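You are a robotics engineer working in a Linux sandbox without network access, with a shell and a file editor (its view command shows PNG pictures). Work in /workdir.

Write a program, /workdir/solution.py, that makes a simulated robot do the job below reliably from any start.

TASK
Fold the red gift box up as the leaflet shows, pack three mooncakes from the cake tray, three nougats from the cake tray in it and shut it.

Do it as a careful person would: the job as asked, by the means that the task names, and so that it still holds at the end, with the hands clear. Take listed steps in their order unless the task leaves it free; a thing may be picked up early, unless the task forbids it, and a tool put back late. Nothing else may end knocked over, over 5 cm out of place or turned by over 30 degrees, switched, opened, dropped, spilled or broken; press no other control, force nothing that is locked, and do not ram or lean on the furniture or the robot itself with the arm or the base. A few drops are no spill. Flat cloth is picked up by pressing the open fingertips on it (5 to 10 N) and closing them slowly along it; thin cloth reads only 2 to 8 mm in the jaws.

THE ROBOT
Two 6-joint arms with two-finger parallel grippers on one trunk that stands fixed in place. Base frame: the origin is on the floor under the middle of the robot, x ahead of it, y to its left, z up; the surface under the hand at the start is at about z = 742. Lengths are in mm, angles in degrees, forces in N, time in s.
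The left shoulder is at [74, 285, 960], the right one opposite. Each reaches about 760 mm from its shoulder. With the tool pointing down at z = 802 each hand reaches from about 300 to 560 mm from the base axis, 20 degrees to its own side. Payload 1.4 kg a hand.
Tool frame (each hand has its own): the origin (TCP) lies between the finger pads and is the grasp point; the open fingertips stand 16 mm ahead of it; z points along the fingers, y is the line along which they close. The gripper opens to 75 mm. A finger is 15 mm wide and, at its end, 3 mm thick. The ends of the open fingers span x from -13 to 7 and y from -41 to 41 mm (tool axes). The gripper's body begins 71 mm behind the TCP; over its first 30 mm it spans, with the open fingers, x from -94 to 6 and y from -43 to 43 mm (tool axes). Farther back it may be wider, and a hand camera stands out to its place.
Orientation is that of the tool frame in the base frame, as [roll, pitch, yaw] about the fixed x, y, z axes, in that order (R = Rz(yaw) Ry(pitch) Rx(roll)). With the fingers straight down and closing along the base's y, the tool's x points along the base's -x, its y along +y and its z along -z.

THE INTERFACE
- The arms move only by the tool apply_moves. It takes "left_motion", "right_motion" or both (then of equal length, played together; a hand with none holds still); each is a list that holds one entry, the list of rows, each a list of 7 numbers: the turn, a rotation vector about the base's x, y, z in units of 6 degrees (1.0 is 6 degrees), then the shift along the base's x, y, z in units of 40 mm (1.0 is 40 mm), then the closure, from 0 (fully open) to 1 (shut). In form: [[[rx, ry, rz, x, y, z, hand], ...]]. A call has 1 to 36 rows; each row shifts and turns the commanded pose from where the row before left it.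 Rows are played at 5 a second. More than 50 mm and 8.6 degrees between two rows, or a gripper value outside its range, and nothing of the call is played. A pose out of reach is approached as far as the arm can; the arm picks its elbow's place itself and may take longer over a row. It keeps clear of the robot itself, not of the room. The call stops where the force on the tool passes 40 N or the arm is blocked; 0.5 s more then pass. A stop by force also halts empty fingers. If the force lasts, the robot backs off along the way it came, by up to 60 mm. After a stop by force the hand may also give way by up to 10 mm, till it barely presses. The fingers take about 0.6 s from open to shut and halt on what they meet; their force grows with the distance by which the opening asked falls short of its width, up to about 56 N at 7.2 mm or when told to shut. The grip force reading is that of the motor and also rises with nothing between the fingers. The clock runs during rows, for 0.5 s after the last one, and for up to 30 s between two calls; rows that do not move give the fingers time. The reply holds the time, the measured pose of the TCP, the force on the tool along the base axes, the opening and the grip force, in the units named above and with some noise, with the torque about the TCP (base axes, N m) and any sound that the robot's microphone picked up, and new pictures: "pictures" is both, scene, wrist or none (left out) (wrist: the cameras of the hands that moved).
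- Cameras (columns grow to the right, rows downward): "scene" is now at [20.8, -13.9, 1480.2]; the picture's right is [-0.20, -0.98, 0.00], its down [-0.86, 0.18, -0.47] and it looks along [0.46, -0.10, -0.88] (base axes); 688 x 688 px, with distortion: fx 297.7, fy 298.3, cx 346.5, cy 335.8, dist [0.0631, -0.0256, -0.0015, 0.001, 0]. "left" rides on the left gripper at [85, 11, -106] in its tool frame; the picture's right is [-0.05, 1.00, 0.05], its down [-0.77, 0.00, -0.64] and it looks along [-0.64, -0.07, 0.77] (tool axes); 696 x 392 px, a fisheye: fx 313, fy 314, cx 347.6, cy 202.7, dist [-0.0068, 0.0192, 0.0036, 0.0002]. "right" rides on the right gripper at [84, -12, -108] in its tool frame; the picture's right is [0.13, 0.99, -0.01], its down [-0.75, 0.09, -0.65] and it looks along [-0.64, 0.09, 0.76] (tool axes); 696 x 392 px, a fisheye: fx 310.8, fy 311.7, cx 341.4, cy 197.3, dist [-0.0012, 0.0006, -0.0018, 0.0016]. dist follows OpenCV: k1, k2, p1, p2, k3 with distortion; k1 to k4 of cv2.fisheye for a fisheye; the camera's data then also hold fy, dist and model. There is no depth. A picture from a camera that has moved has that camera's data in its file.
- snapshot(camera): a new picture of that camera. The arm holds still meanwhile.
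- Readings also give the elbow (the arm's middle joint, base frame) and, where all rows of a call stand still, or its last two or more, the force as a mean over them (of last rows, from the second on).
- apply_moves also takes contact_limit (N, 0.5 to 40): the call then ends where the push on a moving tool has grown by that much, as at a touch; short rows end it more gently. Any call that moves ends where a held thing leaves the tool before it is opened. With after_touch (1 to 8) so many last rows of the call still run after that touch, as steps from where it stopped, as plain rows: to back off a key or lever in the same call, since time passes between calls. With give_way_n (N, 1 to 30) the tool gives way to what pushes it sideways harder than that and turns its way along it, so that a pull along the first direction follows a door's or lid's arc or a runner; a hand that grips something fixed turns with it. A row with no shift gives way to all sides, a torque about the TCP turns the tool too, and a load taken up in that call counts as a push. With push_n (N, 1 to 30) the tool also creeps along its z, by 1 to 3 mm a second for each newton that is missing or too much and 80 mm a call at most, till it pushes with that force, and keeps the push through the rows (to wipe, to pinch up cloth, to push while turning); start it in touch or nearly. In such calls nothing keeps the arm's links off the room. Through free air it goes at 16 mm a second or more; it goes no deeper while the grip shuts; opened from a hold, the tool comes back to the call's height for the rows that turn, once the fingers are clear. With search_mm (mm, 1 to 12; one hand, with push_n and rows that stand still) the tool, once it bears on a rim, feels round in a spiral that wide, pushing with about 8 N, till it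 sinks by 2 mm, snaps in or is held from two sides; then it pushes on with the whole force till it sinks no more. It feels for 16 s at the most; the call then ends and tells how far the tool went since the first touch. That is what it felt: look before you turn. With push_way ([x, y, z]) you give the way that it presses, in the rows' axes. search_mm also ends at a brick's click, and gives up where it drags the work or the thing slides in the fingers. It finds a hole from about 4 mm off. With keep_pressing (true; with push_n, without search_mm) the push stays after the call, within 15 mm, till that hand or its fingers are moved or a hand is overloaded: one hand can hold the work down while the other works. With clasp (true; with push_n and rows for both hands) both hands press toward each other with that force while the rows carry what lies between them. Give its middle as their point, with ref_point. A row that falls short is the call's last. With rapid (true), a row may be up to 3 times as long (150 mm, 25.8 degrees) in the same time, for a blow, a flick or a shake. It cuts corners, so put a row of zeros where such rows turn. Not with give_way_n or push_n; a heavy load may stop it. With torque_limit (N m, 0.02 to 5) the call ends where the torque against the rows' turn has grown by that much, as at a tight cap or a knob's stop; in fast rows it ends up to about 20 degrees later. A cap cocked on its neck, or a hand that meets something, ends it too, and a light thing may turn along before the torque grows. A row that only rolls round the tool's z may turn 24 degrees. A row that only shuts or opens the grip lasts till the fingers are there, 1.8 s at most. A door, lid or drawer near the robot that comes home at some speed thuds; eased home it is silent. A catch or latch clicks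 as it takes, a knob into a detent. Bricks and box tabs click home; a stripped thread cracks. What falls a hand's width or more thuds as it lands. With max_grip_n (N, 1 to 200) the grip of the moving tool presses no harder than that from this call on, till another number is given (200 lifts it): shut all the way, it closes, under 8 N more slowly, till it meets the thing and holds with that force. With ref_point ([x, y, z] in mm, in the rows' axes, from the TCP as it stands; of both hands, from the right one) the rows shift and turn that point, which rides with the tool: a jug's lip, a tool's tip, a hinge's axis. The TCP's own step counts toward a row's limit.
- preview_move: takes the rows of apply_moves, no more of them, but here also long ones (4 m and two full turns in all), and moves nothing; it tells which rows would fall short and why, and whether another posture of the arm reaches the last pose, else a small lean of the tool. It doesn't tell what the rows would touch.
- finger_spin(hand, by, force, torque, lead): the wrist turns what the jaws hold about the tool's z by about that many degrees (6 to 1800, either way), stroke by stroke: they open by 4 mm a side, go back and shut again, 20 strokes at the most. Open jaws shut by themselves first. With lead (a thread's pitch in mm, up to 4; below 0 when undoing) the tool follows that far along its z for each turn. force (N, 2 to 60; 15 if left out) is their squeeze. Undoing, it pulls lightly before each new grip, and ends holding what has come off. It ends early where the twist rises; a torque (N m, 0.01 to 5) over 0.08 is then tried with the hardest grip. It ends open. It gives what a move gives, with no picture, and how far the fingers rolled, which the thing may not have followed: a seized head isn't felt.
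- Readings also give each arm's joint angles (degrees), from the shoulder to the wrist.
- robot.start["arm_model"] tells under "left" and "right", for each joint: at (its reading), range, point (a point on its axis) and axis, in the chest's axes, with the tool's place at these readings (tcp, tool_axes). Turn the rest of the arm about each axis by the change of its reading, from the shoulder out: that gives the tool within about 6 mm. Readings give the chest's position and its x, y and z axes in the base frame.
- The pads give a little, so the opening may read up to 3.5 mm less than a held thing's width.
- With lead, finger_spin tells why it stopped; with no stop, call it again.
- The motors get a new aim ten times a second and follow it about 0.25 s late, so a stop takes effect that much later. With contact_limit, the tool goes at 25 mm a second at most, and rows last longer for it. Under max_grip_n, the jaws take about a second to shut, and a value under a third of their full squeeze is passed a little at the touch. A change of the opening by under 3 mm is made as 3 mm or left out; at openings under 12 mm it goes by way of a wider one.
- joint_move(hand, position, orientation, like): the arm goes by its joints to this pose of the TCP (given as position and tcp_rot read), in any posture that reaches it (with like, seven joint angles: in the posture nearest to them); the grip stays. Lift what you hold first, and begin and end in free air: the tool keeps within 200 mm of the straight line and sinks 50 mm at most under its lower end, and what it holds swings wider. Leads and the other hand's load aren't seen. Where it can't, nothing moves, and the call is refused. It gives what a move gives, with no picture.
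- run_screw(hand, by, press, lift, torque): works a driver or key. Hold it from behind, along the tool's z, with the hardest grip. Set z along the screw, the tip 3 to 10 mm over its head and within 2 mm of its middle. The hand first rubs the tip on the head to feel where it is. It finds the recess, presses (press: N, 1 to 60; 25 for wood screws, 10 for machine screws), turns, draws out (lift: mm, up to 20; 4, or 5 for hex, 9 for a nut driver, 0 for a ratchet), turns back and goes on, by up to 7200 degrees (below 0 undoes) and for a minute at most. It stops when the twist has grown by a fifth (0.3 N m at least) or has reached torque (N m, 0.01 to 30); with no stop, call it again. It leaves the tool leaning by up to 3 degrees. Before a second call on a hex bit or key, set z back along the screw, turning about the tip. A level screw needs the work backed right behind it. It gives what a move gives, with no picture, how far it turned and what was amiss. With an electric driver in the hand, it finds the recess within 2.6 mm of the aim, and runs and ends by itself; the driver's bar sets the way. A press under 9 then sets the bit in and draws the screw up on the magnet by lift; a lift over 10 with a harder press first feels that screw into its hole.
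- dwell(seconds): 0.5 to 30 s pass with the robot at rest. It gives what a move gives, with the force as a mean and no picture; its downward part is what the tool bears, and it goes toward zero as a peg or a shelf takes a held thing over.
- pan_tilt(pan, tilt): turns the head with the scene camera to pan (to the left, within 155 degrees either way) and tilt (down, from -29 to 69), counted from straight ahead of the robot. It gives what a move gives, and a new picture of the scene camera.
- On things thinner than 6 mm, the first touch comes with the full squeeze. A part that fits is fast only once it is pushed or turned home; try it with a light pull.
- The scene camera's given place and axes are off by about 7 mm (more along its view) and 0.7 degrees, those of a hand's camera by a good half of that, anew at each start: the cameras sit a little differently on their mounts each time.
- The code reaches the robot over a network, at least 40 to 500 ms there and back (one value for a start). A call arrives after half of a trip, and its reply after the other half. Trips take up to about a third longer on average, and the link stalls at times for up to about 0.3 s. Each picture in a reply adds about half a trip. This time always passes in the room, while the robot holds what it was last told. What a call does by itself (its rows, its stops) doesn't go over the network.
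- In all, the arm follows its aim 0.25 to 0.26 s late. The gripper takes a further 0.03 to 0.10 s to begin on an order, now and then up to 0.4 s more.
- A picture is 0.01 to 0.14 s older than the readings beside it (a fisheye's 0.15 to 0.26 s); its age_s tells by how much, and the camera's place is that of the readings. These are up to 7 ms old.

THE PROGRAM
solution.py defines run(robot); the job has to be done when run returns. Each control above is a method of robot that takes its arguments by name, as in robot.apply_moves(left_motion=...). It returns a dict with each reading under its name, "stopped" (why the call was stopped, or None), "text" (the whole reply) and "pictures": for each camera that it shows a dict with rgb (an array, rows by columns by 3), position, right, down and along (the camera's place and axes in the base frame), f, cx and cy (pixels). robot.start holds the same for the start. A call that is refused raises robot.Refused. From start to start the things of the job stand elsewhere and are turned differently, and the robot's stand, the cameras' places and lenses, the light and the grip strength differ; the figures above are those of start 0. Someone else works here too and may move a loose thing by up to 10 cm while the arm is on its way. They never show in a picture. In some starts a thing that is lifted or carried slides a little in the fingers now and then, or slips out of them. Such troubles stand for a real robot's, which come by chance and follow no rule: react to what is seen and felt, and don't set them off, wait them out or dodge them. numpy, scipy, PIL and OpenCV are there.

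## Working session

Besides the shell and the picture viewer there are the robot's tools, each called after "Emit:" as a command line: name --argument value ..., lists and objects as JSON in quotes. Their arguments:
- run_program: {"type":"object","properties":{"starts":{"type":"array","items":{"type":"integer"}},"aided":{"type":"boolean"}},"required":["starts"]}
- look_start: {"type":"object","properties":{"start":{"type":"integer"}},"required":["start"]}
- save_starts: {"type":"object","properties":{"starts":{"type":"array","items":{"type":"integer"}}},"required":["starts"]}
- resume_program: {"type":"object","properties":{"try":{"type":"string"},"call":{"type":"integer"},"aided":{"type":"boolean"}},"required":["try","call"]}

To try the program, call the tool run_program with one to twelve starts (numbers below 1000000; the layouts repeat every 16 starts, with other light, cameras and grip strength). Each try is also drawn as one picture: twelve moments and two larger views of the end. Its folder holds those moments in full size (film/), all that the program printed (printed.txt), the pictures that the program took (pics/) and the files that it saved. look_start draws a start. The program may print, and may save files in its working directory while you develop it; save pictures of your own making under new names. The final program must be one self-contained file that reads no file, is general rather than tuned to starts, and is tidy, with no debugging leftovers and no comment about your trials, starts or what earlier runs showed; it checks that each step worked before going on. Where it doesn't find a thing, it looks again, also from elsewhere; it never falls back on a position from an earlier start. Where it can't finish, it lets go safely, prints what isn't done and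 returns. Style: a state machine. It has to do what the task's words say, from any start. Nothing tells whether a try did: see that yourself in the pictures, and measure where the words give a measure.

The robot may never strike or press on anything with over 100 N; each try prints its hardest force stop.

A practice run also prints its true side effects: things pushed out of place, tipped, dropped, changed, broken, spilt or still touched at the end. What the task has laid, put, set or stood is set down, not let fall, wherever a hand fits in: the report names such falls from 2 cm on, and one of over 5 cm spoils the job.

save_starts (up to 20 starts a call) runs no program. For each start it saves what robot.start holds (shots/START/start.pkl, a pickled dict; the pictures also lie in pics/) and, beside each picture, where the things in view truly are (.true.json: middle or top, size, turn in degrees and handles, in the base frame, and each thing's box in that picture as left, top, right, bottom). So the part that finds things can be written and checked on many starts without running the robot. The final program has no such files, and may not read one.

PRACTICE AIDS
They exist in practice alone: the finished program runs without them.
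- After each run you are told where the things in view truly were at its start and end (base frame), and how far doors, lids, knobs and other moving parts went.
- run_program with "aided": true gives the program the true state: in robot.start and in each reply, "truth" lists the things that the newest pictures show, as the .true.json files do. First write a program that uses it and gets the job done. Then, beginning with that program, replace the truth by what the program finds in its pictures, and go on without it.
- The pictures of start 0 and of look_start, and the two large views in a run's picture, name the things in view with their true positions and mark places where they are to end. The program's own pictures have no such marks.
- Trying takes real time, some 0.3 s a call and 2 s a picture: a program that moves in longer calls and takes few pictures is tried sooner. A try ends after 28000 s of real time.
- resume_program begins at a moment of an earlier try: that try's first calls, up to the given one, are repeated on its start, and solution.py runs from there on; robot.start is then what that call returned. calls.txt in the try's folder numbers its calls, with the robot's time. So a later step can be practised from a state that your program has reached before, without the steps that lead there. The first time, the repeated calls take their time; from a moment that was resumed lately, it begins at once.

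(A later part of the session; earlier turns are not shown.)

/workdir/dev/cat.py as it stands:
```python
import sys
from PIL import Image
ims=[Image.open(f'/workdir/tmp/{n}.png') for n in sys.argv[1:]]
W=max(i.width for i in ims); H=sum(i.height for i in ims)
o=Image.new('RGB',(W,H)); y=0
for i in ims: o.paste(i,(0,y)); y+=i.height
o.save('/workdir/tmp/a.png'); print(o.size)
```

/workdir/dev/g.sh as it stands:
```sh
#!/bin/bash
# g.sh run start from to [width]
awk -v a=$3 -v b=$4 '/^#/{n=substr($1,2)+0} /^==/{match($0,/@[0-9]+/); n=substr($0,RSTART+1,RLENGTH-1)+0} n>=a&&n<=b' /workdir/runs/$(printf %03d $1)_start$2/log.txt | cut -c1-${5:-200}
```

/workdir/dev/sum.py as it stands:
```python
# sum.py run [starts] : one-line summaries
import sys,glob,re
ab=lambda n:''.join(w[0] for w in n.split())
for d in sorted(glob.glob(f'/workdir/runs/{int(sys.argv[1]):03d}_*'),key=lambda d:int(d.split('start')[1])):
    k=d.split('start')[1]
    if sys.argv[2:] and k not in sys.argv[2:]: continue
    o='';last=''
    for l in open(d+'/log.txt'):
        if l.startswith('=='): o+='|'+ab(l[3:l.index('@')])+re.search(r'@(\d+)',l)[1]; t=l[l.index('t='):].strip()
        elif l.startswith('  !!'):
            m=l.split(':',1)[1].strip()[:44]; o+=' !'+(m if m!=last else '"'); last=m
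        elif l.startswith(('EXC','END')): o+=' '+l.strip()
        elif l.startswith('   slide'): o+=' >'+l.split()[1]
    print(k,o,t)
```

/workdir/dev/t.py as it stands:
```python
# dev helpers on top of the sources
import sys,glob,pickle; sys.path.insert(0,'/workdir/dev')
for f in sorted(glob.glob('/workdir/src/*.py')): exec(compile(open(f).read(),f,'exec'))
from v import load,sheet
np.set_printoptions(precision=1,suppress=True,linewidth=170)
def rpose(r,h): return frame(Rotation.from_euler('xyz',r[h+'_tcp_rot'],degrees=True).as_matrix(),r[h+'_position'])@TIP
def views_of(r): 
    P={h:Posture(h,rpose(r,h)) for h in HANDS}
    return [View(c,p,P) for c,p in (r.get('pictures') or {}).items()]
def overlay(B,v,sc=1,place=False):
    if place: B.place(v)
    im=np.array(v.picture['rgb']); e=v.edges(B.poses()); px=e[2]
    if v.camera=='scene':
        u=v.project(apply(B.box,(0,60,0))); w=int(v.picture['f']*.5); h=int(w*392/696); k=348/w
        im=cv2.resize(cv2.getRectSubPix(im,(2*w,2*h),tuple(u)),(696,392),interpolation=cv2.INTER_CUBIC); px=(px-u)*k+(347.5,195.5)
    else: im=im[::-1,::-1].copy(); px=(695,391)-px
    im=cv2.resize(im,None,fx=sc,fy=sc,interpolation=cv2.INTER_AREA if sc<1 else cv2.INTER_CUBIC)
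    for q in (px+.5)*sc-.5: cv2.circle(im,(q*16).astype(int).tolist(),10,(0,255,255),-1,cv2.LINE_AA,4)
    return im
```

Emit:
run_program --starts '[80,81,82,83,84,85,86,87,88,89,90,91]' --aided true

```text
start 80: the program ran to its end; ended at 1567 s after 738 calls; force stops 0; side effects: none; picture: runs/102_start80/film.png
truly, at the start (base frame, mm): red gift box middle [425.0, 126.0, 744.0], turned -20.0 degrees; mooncake middle [471.0, -344.0, 756.0], turned 10.0 degrees; red gift box inside top [425.0, 128.0, 745.0], turned -20.0 degrees; mooncake middle [358.0, -272.0, 756.0], turned 133.0 degrees; mooncake middle [450.0, -170.0, 756.0], turned 145.0 degrees; nougat middle [388.0, -363.0, 756.0], turned 123.0 degrees; nougat middle [361.0, -186.0, 756.0], turned -17.0 degrees; nougat middle [459.0, -262.0, 756.0], turned 31.0 degrees; red gift box left front ear middle [265.0, 66.0, 744.0], turned to -0.0 degrees (shut 90.0, open 0.0); red gift box inner wall middle [364.0, -35.0, 744.0], turned to -0.0 degrees (shut 90.0, open 0.0); red gift box wall top middle [375.0, -8.0, 744.0], turned to -0.0 degrees (shut 90.0, open 0.0); red gift box front wall middle [385.0, 20.0, 744.0], turned to -0.0 degrees (shut 90.0, open 0.0); cake tray middle [414.0, -260.0, 749.0], turned -167.0 degrees; red gift box left side middle [305.0, 171.0, 744.0], turned to 0.0 degrees (shut 90.0, open 0.0); red gift box right front ear middle [505.0, -24.0, 744.0], turned to 0.0 degrees (shut 90.0, open 0.0); red gift box left back ear middle [344.0, 276.0, 744.0], turned to 0.0 degrees (shut 90.0, open 0.0)
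truly, at the end (base frame, mm): 
truly, parts that move: red gift box left front ear turns from 90 (shut) to 0 (open) degrees: -0 at the start, -0 to 138.5 on the way, 89.6 at the end; red gift box inner wall turns from 90 (shut) to 0 (open) degrees: -0 at the start, -0.3 to 121.2 on the way, 94.4 at the end; red gift box wall top turns from 90 (shut) to 0 (open) degrees: -0 at the start, -0.1 to 85 on the way, 84.8 at the end; red gift box front wall turns from 90 (shut) to 0 (open) degrees: -0 at the start, -0 to 93.7 on the way, 89.5 at the end; red gift box left side turns from 90 (shut) to 0 (open) degrees: 0 at the start, 0 to 133.3 on the way, 89.5 at the end; red gift box right front ear turns from 90 (shut) to 0 (open) degrees: 0 at the start, -4.2 to 143.9 on the way, 89.6 at the end; red gift box left back ear turns from 90 (shut) to 0 (open) degrees: 0 at the start, 0 to 143.6 on the way, 89.6 at the end; red gift box back wall turns from 90 (shut) to 0 (open) degrees: -0 at the start, -0 to 90 on the way, 90 at the end

start 81: the program ran to its end; ended at 2013 s after 968 calls; force stops 1, the hardest at 45 N; side effects: gift tray was pushed out of place; picture: runs/102_start81/film.png
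truly, at the start (base frame, mm): red gift box middle [413.0, 233.0, 745.0], turned 19.0 degrees; mooncake middle [613.0, -84.0, 757.0], turned -177.0 degrees; red gift box inside top [412.0, 234.0, 746.0], turned 19.0 degrees; mooncake middle [491.0, -69.0, 757.0], turned 30.0 degrees; mooncake middle [554.0, -17.0, 757.0], turned -10.0 degrees; nougat middle [530.0, -161.0, 757.0], turned -153.0 degrees; nougat middle [466.0, -217.0, 757.0], turned 30.0 degrees; nougat middle [429.0, -140.0, 757.0], turned -101.0 degrees; red gift box left front ear middle [328.0, 85.0, 745.0], turned to -0.0 degrees (shut 90.0, open 0.0); red gift box left side middle [291.0, 192.0, 745.0], turned to 0.0 degrees (shut 90.0, open 0.0); red gift box front wall middle [449.0, 125.0, 745.0], turned to -0.0 degrees (shut 90.0, open 0.0); red gift box wall top middle [459.0, 97.0, 745.0], turned to -0.0 degrees (shut 90.0, open 0.0); red gift box left back ear middle [256.0, 298.0, 745.0], turned to 0.0 degrees (shut 90.0, open 0.0); red gift box inner wall middle [468.0, 69.0, 745.0], turned to -0.0 degrees (shut 90.0, open 0.0); red gift box back wall middle [377.0, 340.0, 745.0], turned to -0.0 degrees (shut 90.0, open 0.0); red gift box right front ear middle [570.0, 167.0, 745.0], turned to 0.0 degrees (shut 90.0, open 0.0)
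truly, at the end (base frame, mm): 
truly, parts that move: red gift box left front ear turns from 90 (shut) to 0 (open) degrees: -0 at the start, -0 to 139.3 on the way, 89.6 at the end; red gift box left side turns from 90 (shut) to 0 (open) degrees: 0 at the start, 0 to 125.5 on the way, 89.7 at the end; red gift box front wall turns from 90 (shut) to 0 (open) degrees: -0 at the start, -0 to 97.2 on the way, 89.6 at the end; red gift box wall top turns from 90 (shut) to 0 (open) degrees: -0 at the start, -0.9 to 80.9 on the way, 78.4 at the end; red gift box left back ear turns from 90 (shut) to 0 (open) degrees: 0 at the start, 0 to 140.4 on the way, 89.5 at the end; red gift box inner wall turns from 90 (shut) to 0 (open) degrees: -0 at the start, -0.6 to 115.8 on the way, 100.7 at the end; red gift box back wall turns from 90 (shut) to 0 (open) degrees: -0 at the start, -0 to 87.8 on the way, 87.8 at the end; red gift box right front ear turns from 90 (shut) to 0 (open) degrees: 0 at the start, -2.5 to 138 on the way, 80.8 at the end

start 82: the program ran to its end; ended at 1585 s after 710 calls; force stops 0; side effects: none; picture: runs/102_start82/film.png
truly, at the start (base frame, mm): red gift box middle [455.0, 239.0, 738.0], turned 15.0 degrees; mooncake middle [534.0, -30.0, 751.0], turned 173.0 degrees; red gift box inside top [455.0, 241.0, 740.0], turned 15.0 degrees; mooncake middle [472.0, -66.0, 751.0], turned 29.0 degrees; mooncake middle [390.0, -114.0, 751.0], turned 65.0 degrees; nougat middle [563.0, -131.0, 752.0], turned -143.0 degrees; nougat middle [435.0, -199.0, 752.0], turned -169.0 degrees; nougat middle [496.0, -143.0, 752.0], turned -146.0 degrees; red gift box left side middle [332.0, 206.0, 738.0], turned to 0.0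 degrees (shut 90.0, open 0.0); red gift box left front ear middle [361.0, 98.0, 738.0], turned to -0.0 degrees (shut 90.0, open 0.0); red gift box left back ear middle [303.0, 315.0, 738.0], turned to 0.0 degrees (shut 90.0, open 0.0); red gift box front wall middle [485.0, 130.0, 738.0], turned to -0.0 degrees (shut 90.0, open 0.0); red gift box wall top middle [492.0, 101.0, 738.0], turned to -0.0 degrees (shut 90.0, open 0.0); red gift box back wall middle [426.0, 349.0, 738.0], turned to -0.0 degrees (shut 90.0, open 0.0); red gift box inner wall middle [500.0, 73.0, 738.0], turned to -0.0 degrees (shut 90.0, open 0.0); cake tray middle [484.0, -113.0, 743.0], turned -62.0 degrees
truly, at the end (base frame, mm): 
truly, parts that move: red gift box left side turns from 90 (shut) to 0 (open) degrees: 0 at the start, 0 to 136.9 on the way, 89.7 at the end; red gift box left front ear turns from 90 (shut) to 0 (open) degrees: -0 at the start, -4.6 to 139.3 on the way, 89.6 at the end; red gift box left back ear turns from 90 (shut) to 0 (open) degrees: 0 at the start, -4.6 to 139.4 on the way, 89.5 at the end; red gift box front wall turns from 90 (shut) to 0 (open) degrees: -0 at the start, -0 to 92.6 on the way, 89.6 at the end; red gift box wall top turns from 90 (shut) to 0 (open) degrees: -0 at the start, -0.5 to 81 on the way, 79.9 at the end; red gift box back wall turns from 90 (shut) to 0 (open) degrees: -0 at the start, -0.1 to 89.5 on the way, 87.7 at the end; red gift box inner wall turns from 90 (shut) to 0 (open) degrees: -0 at the start, -0.2 to 122.8 on the way, 99.2 at the end; red gift box left lid wing turns from 90 (shut) to 0 (open) degrees: 0 at the start, 0 to 157.9 on the way, 93.8 at the end

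start 83: the program ran to its end; ended at 1718 s after 792 calls; force stops 1, the hardest at 40 N; side effects: none; picture: runs/102_start83/film.png
truly, at the start (base frame, mm): red gift box middle [457.0, 242.0, 741.0], turned 30.0 degrees; mooncake middle [629.0, -216.0, 753.0], turned -156.0 degrees; red gift box inside top [457.0, 244.0, 743.0], turned 30.0 degrees; mooncake middle [628.0, -144.0, 753.0], turned -178.0 degrees; mooncake middle [621.0, -47.0, 753.0], turned 128.0 degrees; nougat middle [542.0, -139.0, 753.0], turned 7.0 degrees; nougat middle [548.0, -207.0, 753.0], turned -143.0 degrees; nougat middle [541.0, -35.0, 753.0], turned 8.0 degrees; red gift box left side middle [347.0, 177.0, 741.0], turned to 0.0 degrees (shut 90.0, open 0.0); red gift box left front ear middle [404.0, 80.0, 741.0], turned to -0.0 degrees (shut 90.0, open 0.0); red gift box left back ear middle [290.0, 275.0, 741.0], turned to 0.0 degrees (shut 90.0, open 0.0); red gift box front wall middle [515.0, 144.0, 741.0], turned to -0.0 degrees (shut 90.0, open 0.0); red gift box wall top middle [530.0, 119.0, 741.0], turned to -0.0 degrees (shut 90.0, open 0.0); red gift box inner wall middle [545.0, 93.0, 741.0], turned to 0.0 degrees (shut 90.0, open 0.0); red gift box back wall middle [400.0, 340.0, 741.0], turned to -0.0 degrees (shut 90.0, open 0.0); red gift box left lid wing middle [242.0, 377.0, 741.0], turned to 0.0 degrees (shut 90.0, open 0.0)
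truly, at the end (base frame, mm): 
truly, parts that move: red gift box left side turns from 90 (shut) to 0 (open) degrees: 0 at the start, 0 to 136.7 on the way, 89.8 at the end; red gift box left front ear turns from 90 (shut) to 0 (open) degrees: -0 at the start, -4.4 to 137.9 on the way, 89.6 at the end; red gift box left back ear turns from 90 (shut) to 0 (open) degrees: 0 at the start, -4.3 to 140 on the way, 89.5 at the end; red gift box front wall turns from 90 (shut) to 0 (open) degrees: -0 at the start, -0 to 92.7 on the way, 89.6 at the end; red gift box wall top turns from 90 (shut) to 0 (open) degrees: -0 at the start, -0.1 to 79.9 on the way, 79.5 at the end; red gift box inner wall turns from 90 (shut) to 0 (open) degrees: 0 at the start, 0 to 122.5 on the way, 99.6 at the end; red gift box back wall turns from 90 (shut) to 0 (open) degrees: -0 at the start, -0.1 to 90 on the way, 87.8 at the end; red gift box left lid wing turns from 90 (shut) to 0 (open) degrees: 0 at the start, 0 to 156.9 on the way, 93.2 at the end

start 84: the program ran to its end; ended at 1380 s after 661 calls; force stops 0; side effects: none; picture: runs/102_start84/film.png
truly, at the start (base frame, mm): red gift box middle [476.0, 291.0, 751.0], turned 27.0 degrees; mooncake middle [488.0, 0.0, 765.0], turned 160.0 degrees; red gift box inside top [476.0, 292.0, 753.0], turned 27.0 degrees; mooncake middle [582.0, 12.0, 765.0], turned -34.0 degrees; mooncake middle [385.0, 14.0, 765.0], turned 105.0 degrees; nougat middle [403.0, -85.0, 764.0], turned 63.0 degrees; nougat middle [503.0, -77.0, 764.0], turned 35.0 degrees; nougat middle [583.0, -97.0, 764.0], turned -152.0 degrees; red gift box left side middle [362.0, 233.0, 751.0], turned to 0.0 degrees (shut 90.0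, open 0.0); red gift box left front ear middle [413.0, 133.0, 751.0], turned to -0.0 degrees (shut 90.0, open 0.0); red gift box left back ear middle [311.0, 333.0, 751.0], turned to 0.0 degrees (shut 90.0, open 0.0); red gift box front wall middle [528.0, 190.0, 751.0], turned to -0.0 degrees (shut 90.0, open 0.0); red gift box wall top middle [541.0, 163.0, 751.0], turned to -0.0 degrees (shut 90.0, open 0.0); red gift box inner wall middle [554.0, 137.0, 751.0], turned to 0.0 degrees (shut 90.0, open 0.0); red gift box back wall middle [425.0, 392.0, 751.0], turned to -0.0 degrees (shut 90.0, open 0.0); red gift box left lid wing middle [270.0, 438.0, 751.0], turned to 0.0 degrees (shut 90.0, open 0.0)
truly, at the end (base frame, mm): 
truly, parts that move: red gift box left side turns from 90 (shut) to 0 (open) degrees: 0 at the start, 0 to 137.3 on the way, 89.7 at the end; red gift box left front ear turns from 90 (shut) to 0 (open) degrees: -0 at the start, -5.6 to 143.4 on the way, 89.6 at the end; red gift box left back ear turns from 90 (shut) to 0 (open) degrees: 0 at the start, -0.9 to 140.9 on the way, 89.5 at the end; red gift box front wall turns from 90 (shut) to 0 (open) degrees: -0 at the start, -0 to 92.8 on the way, 89.6 at the end; red gift box wall top turns from 90 (shut) to 0 (open) degrees: -0 at the start, -0 to 80.3 on the way, 79.9 at the end; red gift box inner wall turns from 90 (shut) to 0 (open) degrees: 0 at the start, -1.1 to 121.8 on the way, 99.2 at the end; red gift box back wall turns from 90 (shut) to 0 (open) degrees: -0 at the start, -0 to 88.1 on the way, 87.8 at the end; red gift box left lid wing turns from 90 (shut) to 0 (open) degrees: 0 at the start, 0 to 156.6 on the way, 93 at the end

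start 85: the program ran to its end; ended at 1409 s after 704 calls; force stops 0; side effects: none; picture: runs/102_start85/film.png
truly, at the start (base frame, mm): red gift box middle [379.0, 261.0, 747.0], turned 18.0 degrees; mooncake middle [483.0, -72.0, 759.0], turned -155.0 degrees; red gift box inside top [379.0, 262.0, 748.0], turned 18.0 degrees; mooncake middle [331.0, -15.0, 759.0], turned -87.0 degrees; mooncake middle [392.0, 14.0, 759.0], turned -72.0 degrees; nougat middle [346.0, -88.0, 759.0], turned -73.0 degrees; nougat middle [420.0, -83.0, 759.0], turned -156.0 degrees; nougat middle [488.0, 1.0, 759.0], turned -15.0 degrees; red gift box left side middle [257.0, 221.0, 747.0], turned to 0.0 degrees (shut 90.0, open 0.0); red gift box left front ear middle [293.0, 114.0, 747.0], turned to -0.0 degrees (shut 90.0, open 0.0); red gift box front wall middle [415.0, 153.0, 747.0], turned to -0.0 degrees (shut 90.0, open 0.0); red gift box left back ear middle [222.0, 328.0, 747.0], turned to 0.0 degrees (shut 90.0, open 0.0); red gift box back wall middle [344.0, 368.0, 747.0], turned to -0.0 degrees (shut 90.0, open 0.0); red gift box wall top middle [424.0, 125.0, 747.0], turned to -0.0 degrees (shut 90.0, open 0.0); red gift box inner wall middle [433.0, 97.0, 747.0], turned to -0.0 degrees (shut 90.0, open 0.0); red gift box right side middle [501.0, 301.0, 747.0], turned to 0.0 degrees (shut 90.0, open 0.0)
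truly, at the end (base frame, mm): 
truly, parts that move: red gift box left side turns from 90 (shut) to 0 (open) degrees: 0 at the start, 0 to 134.5 on the way, 89.6 at the end; red gift box left front ear turns from 90 (shut) to 0 (open) degrees: -0 at the start, -0.6 to 142.8 on the way, 89.6 at the end; red gift box front wall turns from 90 (shut) to 0 (open) degrees: -0 at the start, -0 to 91.9 on the way, 89.5 at the end; red gift box left back ear turns from 90 (shut) to 0 (open) degrees: 0 at the start, -0.6 to 141.9 on the way, 89.5 at the end; red gift box back wall turns from 90 (shut) to 0 (open) degrees: -0 at the start, -0.1 to 89.8 on the way, 87.9 at the end; red gift box wall top turns from 90 (shut) to 0 (open) degrees: -0 at the start, -0 to 84.3 on the way, 83.6 at the end; red gift box inner wall turns from 90 (shut) to 0 (open) degrees: -0 at the start, -1.1 to 122.9 on the way, 95.5 at the end; red gift box right side turns from 90 (shut) to 0 (open) degrees: 0 at the start, 0 to 136.6 on the way, 89.6 at the end

start 86: the program ran to its end; ended at 1966 s after 876 calls; force stops 0; side effects: none; picture: runs/102_start86/film.png
truly, at the start (base frame, mm): red gift box middle [367.0, 220.0, 734.0], turned -1.0 degrees; mooncake middle [359.0, -197.0, 746.0], turned 176.0 degrees; red gift box inside top [367.0, 221.0, 735.0], turned -1.0 degrees; mooncake middle [436.0, -98.0, 746.0], turned 90.0 degrees; mooncake middle [449.0, -197.0, 746.0], turned -92.0 degrees; nougat middle [523.0, -215.0, 747.0], turned -173.0 degrees; nougat middle [347.0, -113.0, 747.0], turned -169.0 degrees; nougat middle [534.0, -131.0, 747.0], turned -40.0 degrees; red gift box front wall middle [365.0, 106.0, 734.0], turned to -0.0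 degrees (shut 90.0, open 0.0); red gift box wall top middle [364.0, 76.0, 734.0], turned to -0.0 degrees (shut 90.0, open 0.0); red gift box inner wall middle [364.0, 47.0, 734.0], turned to -0.0 degrees (shut 90.0, open 0.0); red gift box left front ear middle [237.0, 109.0, 734.0], turned to -0.0 degrees (shut 90.0, open 0.0); red gift box left side middle [239.0, 222.0, 734.0], turned to 0.0 degrees (shut 90.0, open 0.0); red gift box right front ear middle [493.0, 105.0, 734.0], turned to 0.0 degrees (shut 90.0, open 0.0); red gift box right side middle [495.0, 217.0, 734.0], turned to 0.0 degrees (shut 90.0, open 0.0); red gift box back wall middle [369.0, 333.0, 734.0], turned to -0.0 degrees (shut 90.0, open 0.0)
truly, at the end (base frame, mm): 
truly, parts that move: red gift box front wall turns from 90 (shut) to 0 (open) degrees: -0 at the start, -0 to 92.7 on the way, 89.6 at the end; red gift box wall top turns from 90 (shut) to 0 (open) degrees: -0 at the start, -0.6 to 80.3 on the way, 79.6 at the end; red gift box inner wall turns from 90 (shut) to 0 (open) degrees: -0 at the start, -0.6 to 122 on the way, 99.5 at the end; red gift box left front ear turns from 90 (shut) to 0 (open) degrees: -0 at the start, -5.5 to 141.3 on the way, 89.6 at the end; red gift box left side turns from 90 (shut) to 0 (open) degrees: 0 at the start, 0 to 137.3 on the way, 89.6 at the end; red gift box right front ear turns from 90 (shut) to 0 (open) degrees: 0 at the start, -2.4 to 140.1 on the way, 82.1 at the end; red gift box right side turns from 90 (shut) to 0 (open) degrees: 0 at the start, 0 to 135.6 on the way, 89.6 at the end; red gift box back wall turns from 90 (shut) to 0 (open) degrees: -0 at the start, -0.1 to 88.5 on the way, 87.7 at the end

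start 87: the program ran to its end; ended at 1421 s after 700 calls; force stops 1, the hardest at 48 N; side effects: none; picture: runs/102_start87/film.png
truly, at the start (base frame, mm): red gift box middle [498.0, 117.0, 735.0], turned 17.0 degrees; mooncake middle [427.0, -273.0, 748.0], turned 32.0 degrees; red gift box inside top [498.0, 119.0, 736.0], turned 17.0 degrees; mooncake middle [536.0, -274.0, 748.0], turned 154.0 degrees; mooncake middle [471.0, -342.0, 748.0], turned 57.0 degrees; nougat middle [334.0, -332.0, 748.0], turned -15.0 degrees; nougat middle [482.0, -217.0, 748.0], turned -35.0 degrees; nougat middle [392.0, -404.0, 748.0], turned -10.0 degrees; red gift box left side middle [376.0, 79.0, 735.0], turned to 0.0 degrees (shut 90.0, open 0.0); red gift box left front ear middle [409.0, -28.0, 735.0], turned to -0.0 degrees (shut 90.0, open 0.0); cake tray middle [434.0, -308.0, 740.0], turned -51.0 degrees; red gift box left back ear middle [343.0, 187.0, 735.0], turned to 0.0 degrees (shut 90.0, open 0.0); red gift box front wall middle [532.0, 9.0, 735.0], turned to -0.0 degrees (shut 90.0, open 0.0); red gift box wall top middle [541.0, -19.0, 735.0], turned to -0.0 degrees (shut 90.0, open 0.0); red gift box left lid wing middle [319.0, 297.0, 735.0], turned to 0.0 degrees (shut 90.0, open 0.0); red gift box back wall middle [465.0, 226.0, 735.0], turned to -0.0 degrees (shut 90.0, open 0.0)
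truly, at the end (base frame, mm): 
truly, parts that move: red gift box left side turns from 90 (shut) to 0 (open) degrees: 0 at the start, 0 to 133.6 on the way, 89.5 at the end; red gift box left front ear turns from 90 (shut) to 0 (open) degrees: -0 at the start, -0.1 to 137.1 on the way, 89.6 at the end; red gift box left back ear turns from 90 (shut) to 0 (open) degrees: 0 at the start, -0.1 to 145.4 on the way, 89.5 at the end; red gift box front wall turns from 90 (shut) to 0 (open) degrees: -0 at the start, -0 to 93.6 on the way, 89.6 at the end; red gift box wall top turns from 90 (shut) to 0 (open) degrees: -0 at the start, -0 to 80.2 on the way, 80 at the end; red gift box left lid wing turns from 90 (shut) to 0 (open) degrees: 0 at the start, 0 to 159.2 on the way, 94.7 at the end; red gift box back wall turns from 90 (shut) to 0 (open) degrees: -0 at the start, -0 to 87.6 on the way, 87.6 at the end; red gift box lid turns from 90 (shut) to 0 (open) degrees: -0 at the start, -4.2 to 92.2 on the way, 91.6 at the end

start 88: the program ran to its end; ended at 1830 s after 823 calls; force stops 0; side effects: gift tray was pushed out of place; picture: runs/102_start88/film.png
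truly, at the start (base frame, mm): red gift box middle [284.0, 386.0, 743.0], turned 5.0 degrees; mooncake middle [400.0, -38.0, 756.0], turned 130.0 degrees; red gift box inside top [284.0, 388.0, 744.0], turned 5.0 degrees; mooncake middle [338.0, -94.0, 756.0], turned -64.0 degrees; mooncake middle [419.0, 53.0, 756.0], turned 132.0 degrees; nougat middle [351.0, 23.0, 755.0], turned -23.0 degrees; nougat middle [470.0, -24.0, 755.0], turned 133.0 degrees; nougat middle [277.0, -24.0, 755.0], turned 50.0 degrees; red gift box wall top middle [296.0, 243.0, 743.0], turned to -0.0 degrees (shut 90.0, open 0.0); red gift box inner wall middle [298.0, 214.0, 743.0], turned to -0.0 degrees (shut 90.0, open 0.0); red gift box front wall middle [293.0, 273.0, 743.0], turned to -0.0 degrees (shut 90.0, open 0.0); red gift box right front ear middle [421.0, 285.0, 743.0], turned to 0.0 degrees (shut 90.0, open 0.0); red gift box left front ear middle [166.0, 263.0, 743.0], turned to -0.0 degrees (shut 90.0, open 0.0); red gift box right side middle [411.0, 397.0, 743.0], turned to 0.0 degrees (shut 90.0, open 0.0); red gift box left side middle [156.0, 375.0, 743.0], turned to 0.0 degrees (shut 90.0, open 0.0); cake tray middle [370.0, -18.0, 747.0], turned -58.0 degrees
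truly, at the end (base frame, mm): 
truly, parts that move: red gift box wall top turns from 90 (shut) to 0 (open) degrees: -0 at the start, -0.5 to 81.3 on the way, 79.6 at the end; red gift box inner wall turns from 90 (shut) to 0 (open) degrees: -0 at the start, -0.8 to 122.2 on the way, 99.5 at the end; red gift box front wall turns from 90 (shut) to 0 (open) degrees: -0 at the start, -0 to 93.4 on the way, 89.6 at the end; red gift box right front ear turns from 90 (shut) to 0 (open) degrees: 0 at the start, -2.8 to 139 on the way, 89.6 at the end; red gift box left front ear turns from 90 (shut) to 0 (open) degrees: -0 at the start, -2.5 to 139.1 on the way, 89.6 at the end; red gift box right side turns from 90 (shut) to 0 (open) degrees: 0 at the start, 0 to 135.8 on the way, 89.7 at the end; red gift box left side turns from 90 (shut) to 0 (open) degrees: 0 at the start, 0 to 135.7 on the way, 89.7 at the end; red gift box left lid wing turns from 90 (shut) to 0 (open) degrees: 0 at the start, 0 to 148.7 on the way, 88.1 at the end

start 89: the program ran to its end; ended at 1765 s after 828 calls; force stops 0; side effects: none; picture: runs/102_start89/film.png
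truly, at the start (base frame, mm): red gift box middle [445.0, 306.0, 733.0], turned 6.0 degrees; mooncake middle [436.0, -98.0, 746.0], turned 127.0 degrees; red gift box inside top [445.0, 308.0, 735.0], turned 6.0 degrees; mooncake middle [357.0, -121.0, 746.0], turned -44.0 degrees; mooncake middle [509.0, -75.0, 746.0], turned 124.0 degrees; nougat middle [409.0, 7.0, 747.0], turned 69.0 degrees; nougat middle [342.0, -28.0, 747.0], turned 80.0 degrees; nougat middle [520.0, 20.0, 747.0], turned -72.0 degrees; red gift box left front ear middle [329.0, 182.0, 733.0], turned to -0.0 degrees (shut 90.0, open 0.0); red gift box left side middle [318.0, 294.0, 733.0], turned to 0.0 degrees (shut 90.0, open 0.0); red gift box front wall middle [456.0, 194.0, 733.0], turned to -0.0 degrees (shut 90.0, open 0.0); red gift box wall top middle [459.0, 164.0, 733.0], turned to -0.0 degrees (shut 90.0, open 0.0); red gift box left back ear middle [307.0, 406.0, 733.0], turned to 0.0 degrees (shut 90.0, open 0.0); red gift box inner wall middle [462.0, 135.0, 733.0], turned to 0.0 degrees (shut 90.0, open 0.0); red gift box back wall middle [434.0, 419.0, 733.0], turned to -0.0 degrees (shut 90.0, open 0.0); red gift box right front ear middle [584.0, 207.0, 733.0], turned to -0.0 degrees (shut 90.0, open 0.0)
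truly, at the end (base frame, mm): 
truly, parts that move: red gift box left front ear turns from 90 (shut) to 0 (open) degrees: -0 at the start, -7.7 to 136.3 on the way, 89.6 at the end; red gift box left side turns from 90 (shut) to 0 (open) degrees: 0 at the start, 0 to 138.4 on the way, 89.7 at the end; red gift box front wall turns from 90 (shut) to 0 (open) degrees: -0 at the start, -0 to 92.7 on the way, 89.5 at the end; red gift box wall top turns from 90 (shut) to 0 (open) degrees: -0 at the start, -0.2 to 81.3 on the way, 80.9 at the end; red gift box left back ear turns from 90 (shut) to 0 (open) degrees: 0 at the start, -7.7 to 139.7 on the way, 89.5 at the end; red gift box inner wall turns from 90 (shut) to 0 (open) degrees: 0 at the start, -0.1 to 122.7 on the way, 98.2 at the end; red gift box back wall turns from 90 (shut) to 0 (open) degrees: -0 at the start, -0 to 90 on the way, 87.6 at the end; red gift box right front ear turns from 90 (shut) to 0 (open) degrees: -0 at the start, -3.3 to 139.5 on the way, 89.6 at the end

start 90: the program ran to its end; ended at 1693 s after 708 calls; force stops 0; side effects: none; picture: runs/102_start90/film.png
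truly, at the start (base frame, mm): red gift box middle [415.0, 233.0, 734.0], turned -10.0 degrees; mooncake middle [451.0, -131.0, 746.0], turned 131.0 degrees; red gift box inside top [416.0, 235.0, 735.0], turned -10.0 degrees; mooncake middle [532.0, -129.0, 746.0], turned -103.0 degrees; mooncake middle [324.0, -192.0, 746.0], turned -1.0 degrees; nougat middle [415.0, -199.0, 747.0], turned 136.0 degrees; nougat middle [362.0, -130.0, 747.0], turned -172.0 degrees; nougat middle [491.0, -221.0, 747.0], turned 3.0 degrees; red gift box left front ear middle [270.0, 144.0, 734.0], turned to -0.0 degrees (shut 90.0, open 0.0); red gift box inner wall middle [386.0, 63.0, 734.0], turned to 0.0 degrees (shut 90.0, open 0.0); red gift box wall top middle [391.0, 92.0, 734.0], turned to -0.0 degrees (shut 90.0, open 0.0); red gift box front wall middle [396.0, 122.0, 734.0], turned to -0.0 degrees (shut 90.0, open 0.0); red gift box left side middle [289.0, 255.0, 734.0], turned to 0.0 degrees (shut 90.0, open 0.0); red gift box right front ear middle [522.0, 101.0, 734.0], turned to -0.0 degrees (shut 90.0, open 0.0); cake tray middle [433.0, -165.0, 738.0], turned -100.0 degrees; red gift box left back ear middle [308.0, 366.0, 734.0], turned to 0.0 degrees (shut 90.0, open 0.0)
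truly, at the end (base frame, mm): 
truly, parts that move: red gift box left front ear turns from 90 (shut) to 0 (open) degrees: -0 at the start, -6.7 to 137 on the way, 89.6 at the end; red gift box inner wall turns from 90 (shut) to 0 (open) degrees: 0 at the start, -0.1 to 122.8 on the way, 99.3 at the end; red gift box wall top turns from 90 (shut) to 0 (open) degrees: -0 at the start, -0.3 to 80.2 on the way, 79.8 at the end; red gift box front wall turns from 90 (shut) to 0 (open) degrees: -0 at the start, -0 to 92.6 on the way, 89.6 at the end; red gift box left side turns from 90 (shut) to 0 (open) degrees: 0 at the start, 0 to 137.9 on the way, 89.7 at the end; red gift box right front ear turns from 90 (shut) to 0 (open) degrees: -0 at the start, -3.6 to 151.3 on the way, 89.6 at the end; red gift box left back ear turns from 90 (shut) to 0 (open) degrees: 0 at the start, -6.6 to 139.6 on the way, 89.5 at the end; red gift box left lid wing turns from 90 (shut) to 0 (open) degrees: 0 at the start, 0 to 156.3 on the way, 92.8 at the end

start 91: the program ran to its end; ended at 1917 s after 842 calls; force stops 0; side effects: none; picture: runs/102_start91/film.png
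truly, at the start (base frame, mm): red gift box middle [393.0, 360.0, 751.0], turned 4.0 degrees; mooncake middle [362.0, -99.0, 764.0], turned -88.0 degrees; red gift box inside top [393.0, 362.0, 752.0], turned 4.0 degrees; mooncake middle [480.0, 5.0, 764.0], turned 105.0 degrees; mooncake middle [487.0, -102.0, 764.0], turned -98.0 degrees; nougat middle [416.0, -40.0, 764.0], turned -150.0 degrees; nougat middle [409.0, -169.0, 764.0], turned -180.0 degrees; nougat middle [540.0, -51.0, 764.0], turned 157.0 degrees; red gift box left front ear middle [273.0, 239.0, 751.0], turned to -0.0 degrees (shut 90.0, open 0.0); red gift box front wall middle [401.0, 247.0, 751.0], turned to -0.0 degrees (shut 90.0, open 0.0); red gift box wall top middle [403.0, 218.0, 751.0], turned to -0.0 degrees (shut 90.0, open 0.0); red gift box inner wall middle [405.0, 188.0, 751.0], turned to -0.0 degrees (shut 90.0, open 0.0); red gift box left side middle [265.0, 351.0, 751.0], turned to 0.0 degrees (shut 90.0, open 0.0); red gift box right front ear middle [529.0, 257.0, 751.0], turned to 0.0 degrees (shut 90.0, open 0.0); red gift box left back ear middle [257.0, 464.0, 751.0], turned to 0.0 degrees (shut 90.0, open 0.0); red gift box right side middle [521.0, 370.0, 751.0], turned to 0.0 degrees (shut 90.0, open 0.0)
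truly, at the end (base frame, mm): 
truly, parts that move: red gift box left front ear turns from 90 (shut) to 0 (open) degrees: -0 at the start, -3.7 to 127.5 on the way, 89.6 at the end; red gift box front wall turns from 90 (shut) to 0 (open) degrees: -0 at the start, -0 to 94.7 on the way, 89.5 at the end; red gift box wall top turns from 90 (shut) to 0 (open) degrees: -0 at the start, -0.8 to 88.4 on the way, 87.8 at the end; red gift box inner wall turns from 90 (shut) to 0 (open) degrees: -0 at the start, -0.8 to 121.2 on the way, 91.4 at the end; red gift box left side turns from 90 (shut) to 0 (open) degrees: 0 at the start, 0 to 136.4 on the way, 89.6 at the end; red gift box right front ear turns from 90 (shut) to 0 (open) degrees: 0 at the start, -0.4 to 138 on the way, 89.6 at the end; red gift box left back ear turns from 90 (shut) to 0 (open) degrees: 0 at the start, -3.7 to 140.5 on the way, 89.5 at the end; red gift box right side turns from 90 (shut) to 0 (open) degrees: 0 at the start, 0 to 134.3 on the way, 89.6 at the end
```

```bash
cd /workdir; python dev/sum.py 102 | sed -E 's/\|(tc|pc)[0-9]+/./g; s/ >\([-0-9,]+\)/>/g; s/\|(fb|ft|te)[0-9]+//g'; for s in 81 88; do echo "--- $s"; grep -E "^   tray|ct=|^== (find tray|clear tray|clear box|return tray|find cakes)|!!" runs/102_start$s/log.txt | sed -E 's/ [lr]\[[^]]*\] F\([^)]*\) w[0-9]+//g' | cut -c1-110; done
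```

```text
80 |ct46|rs75|rs106>|rs153>>|rf299|rf356>|cl399|cl432|cl450>|cl498|cl530>|rb569|fc572............|sl712|cb715|rt731|rt733|cl737 END done|e738 t=1567 cpu=211
81 |ct47|rs80>|rs126>|rs174>>|rf320|rf355 !stopped in row 1 (right hand): the force on |rf412|r419|rf464> !a hand fell short of its goal|cl507|r516|cl550|cl587|cl618>|rb661|fc664............|sl821|cb842|cb845|rt859|rt881 !the tray is not in sight|rt885|r895 !"|rt914|r924 !"|rt928 !"|r938|r952|rt967 END stuck !return tray, check lid|e968 t=2013 cpu=211
82 |ct48>>|rs114>|rs160>>|rf309|rf350>|cl405|cl436|cl466>|rb507|fc510............|sl662|cb682|cb685|rt703|rt705|cl709 END done|e710 t=1585 cpu=158
83 |ct47>|rs97>|rs141>|rs190> !stopped in row 11 (left hand): the force on |r273>|rf343>|rf399>|cl449|cl477|cl509>|rb547>|fc565............|sl713 !a hand fell short of its goal|cb717|r724|cb743|cb765|cb768|rt785|rt787|cl791 END done|e792 t=1718 cpu=152
84 |ct48>|rs92>|rs138>|rf266|rf307>|cl356|cl387|cl419>|rb458|fc461............|sl614|cb633|cb636|rt654|rt656|cl660 END done|e661 t=1380 cpu=136
85 |ct50>|rs97>|rs146>>|rf289|rf341>|cl383|cl419|cl450>|rb492|fc495............|sl654|cb676|cb679|rt697|rt699|cl703 END done|e704 t=1408 cpu=152
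86 |ct47>|rs90|rs117|rs145|rf255>|rf297|rf339>|cl380|cl409|cl436|cl464> !stopped in row 6 (left hand): the arm was bl|cl507 !a hand fell short of its goal|r511|r525|cl560>|cl607|cl634>|rb674|fc677............|sl829|cb849|cb852|rt869|rt871|cl875 END done|e876 t=1966 cpu=258
87 |ct49>|rs99>>|rs156|rf271 !stopped (right hand): the force on the tool |rf319|r326|rf366>|cl417|cl447|cl481>|rb521|fc524............|sl673|cb676|rt693|rt695|cl699 END done|e700 t=1421 cpu=144
88 |ct48>> !a hand fell short of its goal|rs101|r110|rs140>|rs186|rs216>|rf350>|rf398|rf441>|cl486|cl521|cl555>|rb594|fc597............|sl754|cb772 !the box cannot be pushed clear of the tray's|cb775|r782 !"|cb785|r792 !"|cb795|r802 !"|cb805|r812 !"|cb815|r822 END stuck !clear box, return tray, check lid|e823 t=1830 cpu=266
89 |ct52>|rs99|rs126>|rs171>>|rf317|rf361>|cl406|cl440|cl471|cl505>|cl555|cl589>|rb630|fc633............|sl781|cb801|cb804|rt821|rt823|cl827 END done|e828 t=1764 cpu=193
90 |ct48>|rs91>|rs132>|rs175>>|rf314|rf357>|cl400|cl432|cl464>|rb506|fc509............|sl662|cb681|cb684|rt701|rt703|cl707 END done|e708 t=1693 cpu=220
91 |ct49>|rs95|rs124>|rs170>>|rf313|rf346|rf380|rf440>|cl486>|cl530|cl564>>>|rb632|fc635............|sl790|cb813|cb816|rt835|rt837|cl841 END done|e842 t=1917 cpu=212
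--- 81
#16 ct=(517,-118,749,-49,0)
   tray (515,-118,-49)(212,294) 0.35 e(-2,0) mmmnnn
== find tray @30 t=62 cpu=7
   tray (513,-125,-49)(202,284) 0.43 e(-4,-7) mmmnnn
   tray (501,-134,-48)(203,287) 0.34 e(-16,-16) mmmnnn
#42 ct=(514,-122,749,-50,0)
#43 ct=(471,-384,749,-48,0)
   tray (462,-399,-47)(207,270) 0.45 e(-9,-15) mmmnnn
== clear tray @47 t=108 cpu=20
  !! roll front: stopped in row 1 (right hand): the force on the tool passed its limit at 45 N (the readings a
  !! crease lid: a hand fell short of its goal
   tray (466,-380,-48)(216,290) 0.34 e(-5,4) mmmnnn
== find cakes @664 t=1437 cpu=137
#665 ct=(471,-385,749,-48,0)
#676 ct=(472,-385,749,-48,0)
   tray (467,-380,-47)(216,294) 0.45 e(-5,5) 
== clear box @842 t=1725 cpu=150
   tray (466,-377,-47)(216,294) 0.44 e(-6,8) 
== clear box @845 t=1734 cpu=152
   tray (466,-384,-47)(202,284) 0.72 e(-6,1) 
   tray (463,-387,-47)(202,280) 0.50 e(-9,-2) 
#854 ct=(472,-384,749,-48,0)
   tray (620,-198,43)(196,277) 0.22 e(148,186) 
== return tray @859 t=1771 cpu=161
   tray (652,-231,42)(199,278) 0.26 e(180,153) m
   tray (638,-214,43)(198,272) 0.24 e(166,170) m
#877 ct=(480,-398,749,-52,0)
#878 ct=(482,-403,749,-53,0)
   tray (435,-167,128)(198,269) 0.13 e(-47,236) m
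== return tray @881 t=1810 cpu=169
   tray (348,-59,-167)(198,277) 0.22 e(-134,344) mm
   tray (348,-59,-167)(198,277) 0.22 e(-134,344) mm
  !! return tray: the tray is not in sight
== return tray @885 t=1823 cpu=175
   tray (328,-21,-167)(193,275) 0.17 e(-154,382) 
   tray (350,-43,-167)(193,272) 0.22 e(-132,360) mm
   tray (323,-50,-179)(193,268) 0.17 e(-159,353) mmm
   tray (504,-106,120)(193,268) 0.17 e(22,297) m
  !! return tray: the tray is not in sight
== return tray @914 t=1884 cpu=187
   tray (343,-41,-167)(193,267) 0.18 e(-139,362) 
   tray (337,-55,-166)(188,282) 0.21 e(-145,348) m
   tray (337,-55,-166)(188,282) 0.21 e(-145,348) m
  !! return tray: the tray is not in sight
== return tray @928 t=1919 cpu=196
   tray (337,-55,-166)(188,282) 0.21 e(-145,348) 
  !! recover: the tray is not in sight
   tray (329,-44,-167)(185,280) 0.17 e(-153,359) 
   tray (347,-54,-167)(184,276) 0.22 e(-135,349) mm
   tray (336,-38,-167)(183,269) 0.20 e(-146,365) mm
   tray (627,-218,39)(183,263) 0.23 e(145,185) 
== return tray @967 t=2004 cpu=211
  !! Not done: return tray, check lid
--- 88
   tray (364,-18,-57)(207,284) 0.52 e(-6,0) mmmnnn
== find tray @30 t=62 cpu=7
   tray (365,-19,-57)(201,269) 0.55 e(-5,-1) mmmnnn
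   tray (372,-13,-57)(202,261) 0.31 e(2,5) mmmnnn
#43 ct=(370,-19,747,-58,0)
#44 ct=(400,-310,749,-58,1)
#45 ct=(400,-310,747,-58,0)
   tray (392,-311,-56)(202,265) 0.50 e(-8,-1) mmmnnn
== clear tray @48 t=110 cpu=19
  !! raise sides: a hand fell short of its goal
   tray (400,-298,-56)(222,277) 0.37 e(-0,12) mmmnnn
== find cakes @597 t=1404 cpu=228
   tray (400,-298,-56)(222,279) 0.48 e(0,12) 
== clear box @772 t=1706 cpu=242
   tray (399,-294,-56)(222,278) 0.47 e(-1,16) 
  !! clear box: the box cannot be pushed clear of the tray's place
== clear box @775 t=1715 cpu=245
   tray (400,-302,-56)(222,277) 0.52 e(0,8) 
  !! clear box: the box cannot be pushed clear of the tray's place
== clear box @785 t=1739 cpu=250
   tray (399,-298,-56)(223,279) 0.48 e(-1,12) 
  !! clear box: the box cannot be pushed clear of the tray's place
== clear box @795 t=1762 cpu=254
   tray (398,-295,-56)(222,277) 0.48 e(-2,15) 
  !! clear box: the box cannot be pushed clear of the tray's place
== clear box @805 t=1785 cpu=259
   tray (401,-303,-56)(223,276) 0.53 e(1,7) m
  !! clear box: the box cannot be pushed clear of the tray's place
== clear box @815 t=1808 cpu=264
  !! Not done: clear box, return tray, check lid
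```

```bash
cd /workdir && bash dev/g.sh 102 81 846 859 170; python dev/p.py 102.81 847-859 -s 0.7 && cp tmp/a.png tmp/a1.png && python dev/p.py 102.88 752 770 775 -s 0.7 && python dev/cat.py a1 a; bash dev/g.sh 102 88 754 775 120 | grep -v "^#76"; grep -h -B1 -A1 "ct=" runs/10[12]_start*/log.txt | grep -E "^#[0-9]+ r.* w[0-9] " | sed -E 's/.* (w[0-9]) .*/\1/' | sort | uniq -c
```

```text
#846 r[7.2 -550.8 150.0] F(-3 1 -1) w75
   tray (466,-384,-47)(202,284) 0.72 e(-6,1) 
#848 r[92.5 -731.2 95.0] F(2 -1 1) w75
   tray (463,-387,-47)(202,280) 0.50 e(-9,-2) 
#850 r[91.2 -733.0 35.5] F(3 -3 -1) w51
#851 r[90.9 -733.8 8.6] F(-5 4 0) w33
#852 r[91.3 -733.8 7.2] F(-4 3 4) w33
#853 r[91.6 -733.3 6.4] F(3 -3 10) w33
#854 r[90.9 -733.8 8.2] F(3 -3 1) w0 ct=(472,-384,749,-48,0)
#855 r[96.6 -463.7 12.5] F(-4 0 0) w0
#856 r[96.5 -465.6 13.1] F(1 -0 -0) w22
#857 r[96.8 -468.0 32.5] F(0 0 -1) w22
#858 r[35.8 -353.9 147.5] F(-2 0 0) w75
   tray (620,-198,43)(196,277) 0.22 e(148,186) 
== return tray @859 t=1771 cpu=161
(1461, 548)
#754 rs=90
   sv 0.97 (398,30,-1)e(-5,9,3,1) wt=90(80) iw=90(100) bw=88 lid=89 lf=81(90) lbe=81(89)
== shut lid @754 t=1664 cpu=237
#755 l[-275.7 586.9 253.6] F(-2 -3 -2) w75 r[-259.4 -654.2 252.2] F(0 1 0) w75
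   tray (400,-298,-56)(222,279) 0.48 e(0,12) 
#758 l[-90.3 0.2 71.5] F(1 1 0) w60 r[-259.4 -654.6 251.5] F(1 2 -1) w75
   gl 0.95
   ways l(26,-90,0)26
   sv 0.97 (648,24,-1)e(-4,16,4,2) wt=90(80) iw=90(100) lbe=81(90)
== clear box @772 t=1706 cpu=242
#773 l[-531.3 582.9 253.2] F(-1 -2 -1) w75 r[-502.3 -657.4 252.9] F(-1 3 -2) w75
   tray (399,-294,-56)(222,278) 0.47 e(-1,16) 
  !! clear box: the box cannot be pushed clear of the tray's place
== clear box @775 t=1715 cpu=245
      6 w0
     15 w3
     62 w4
```

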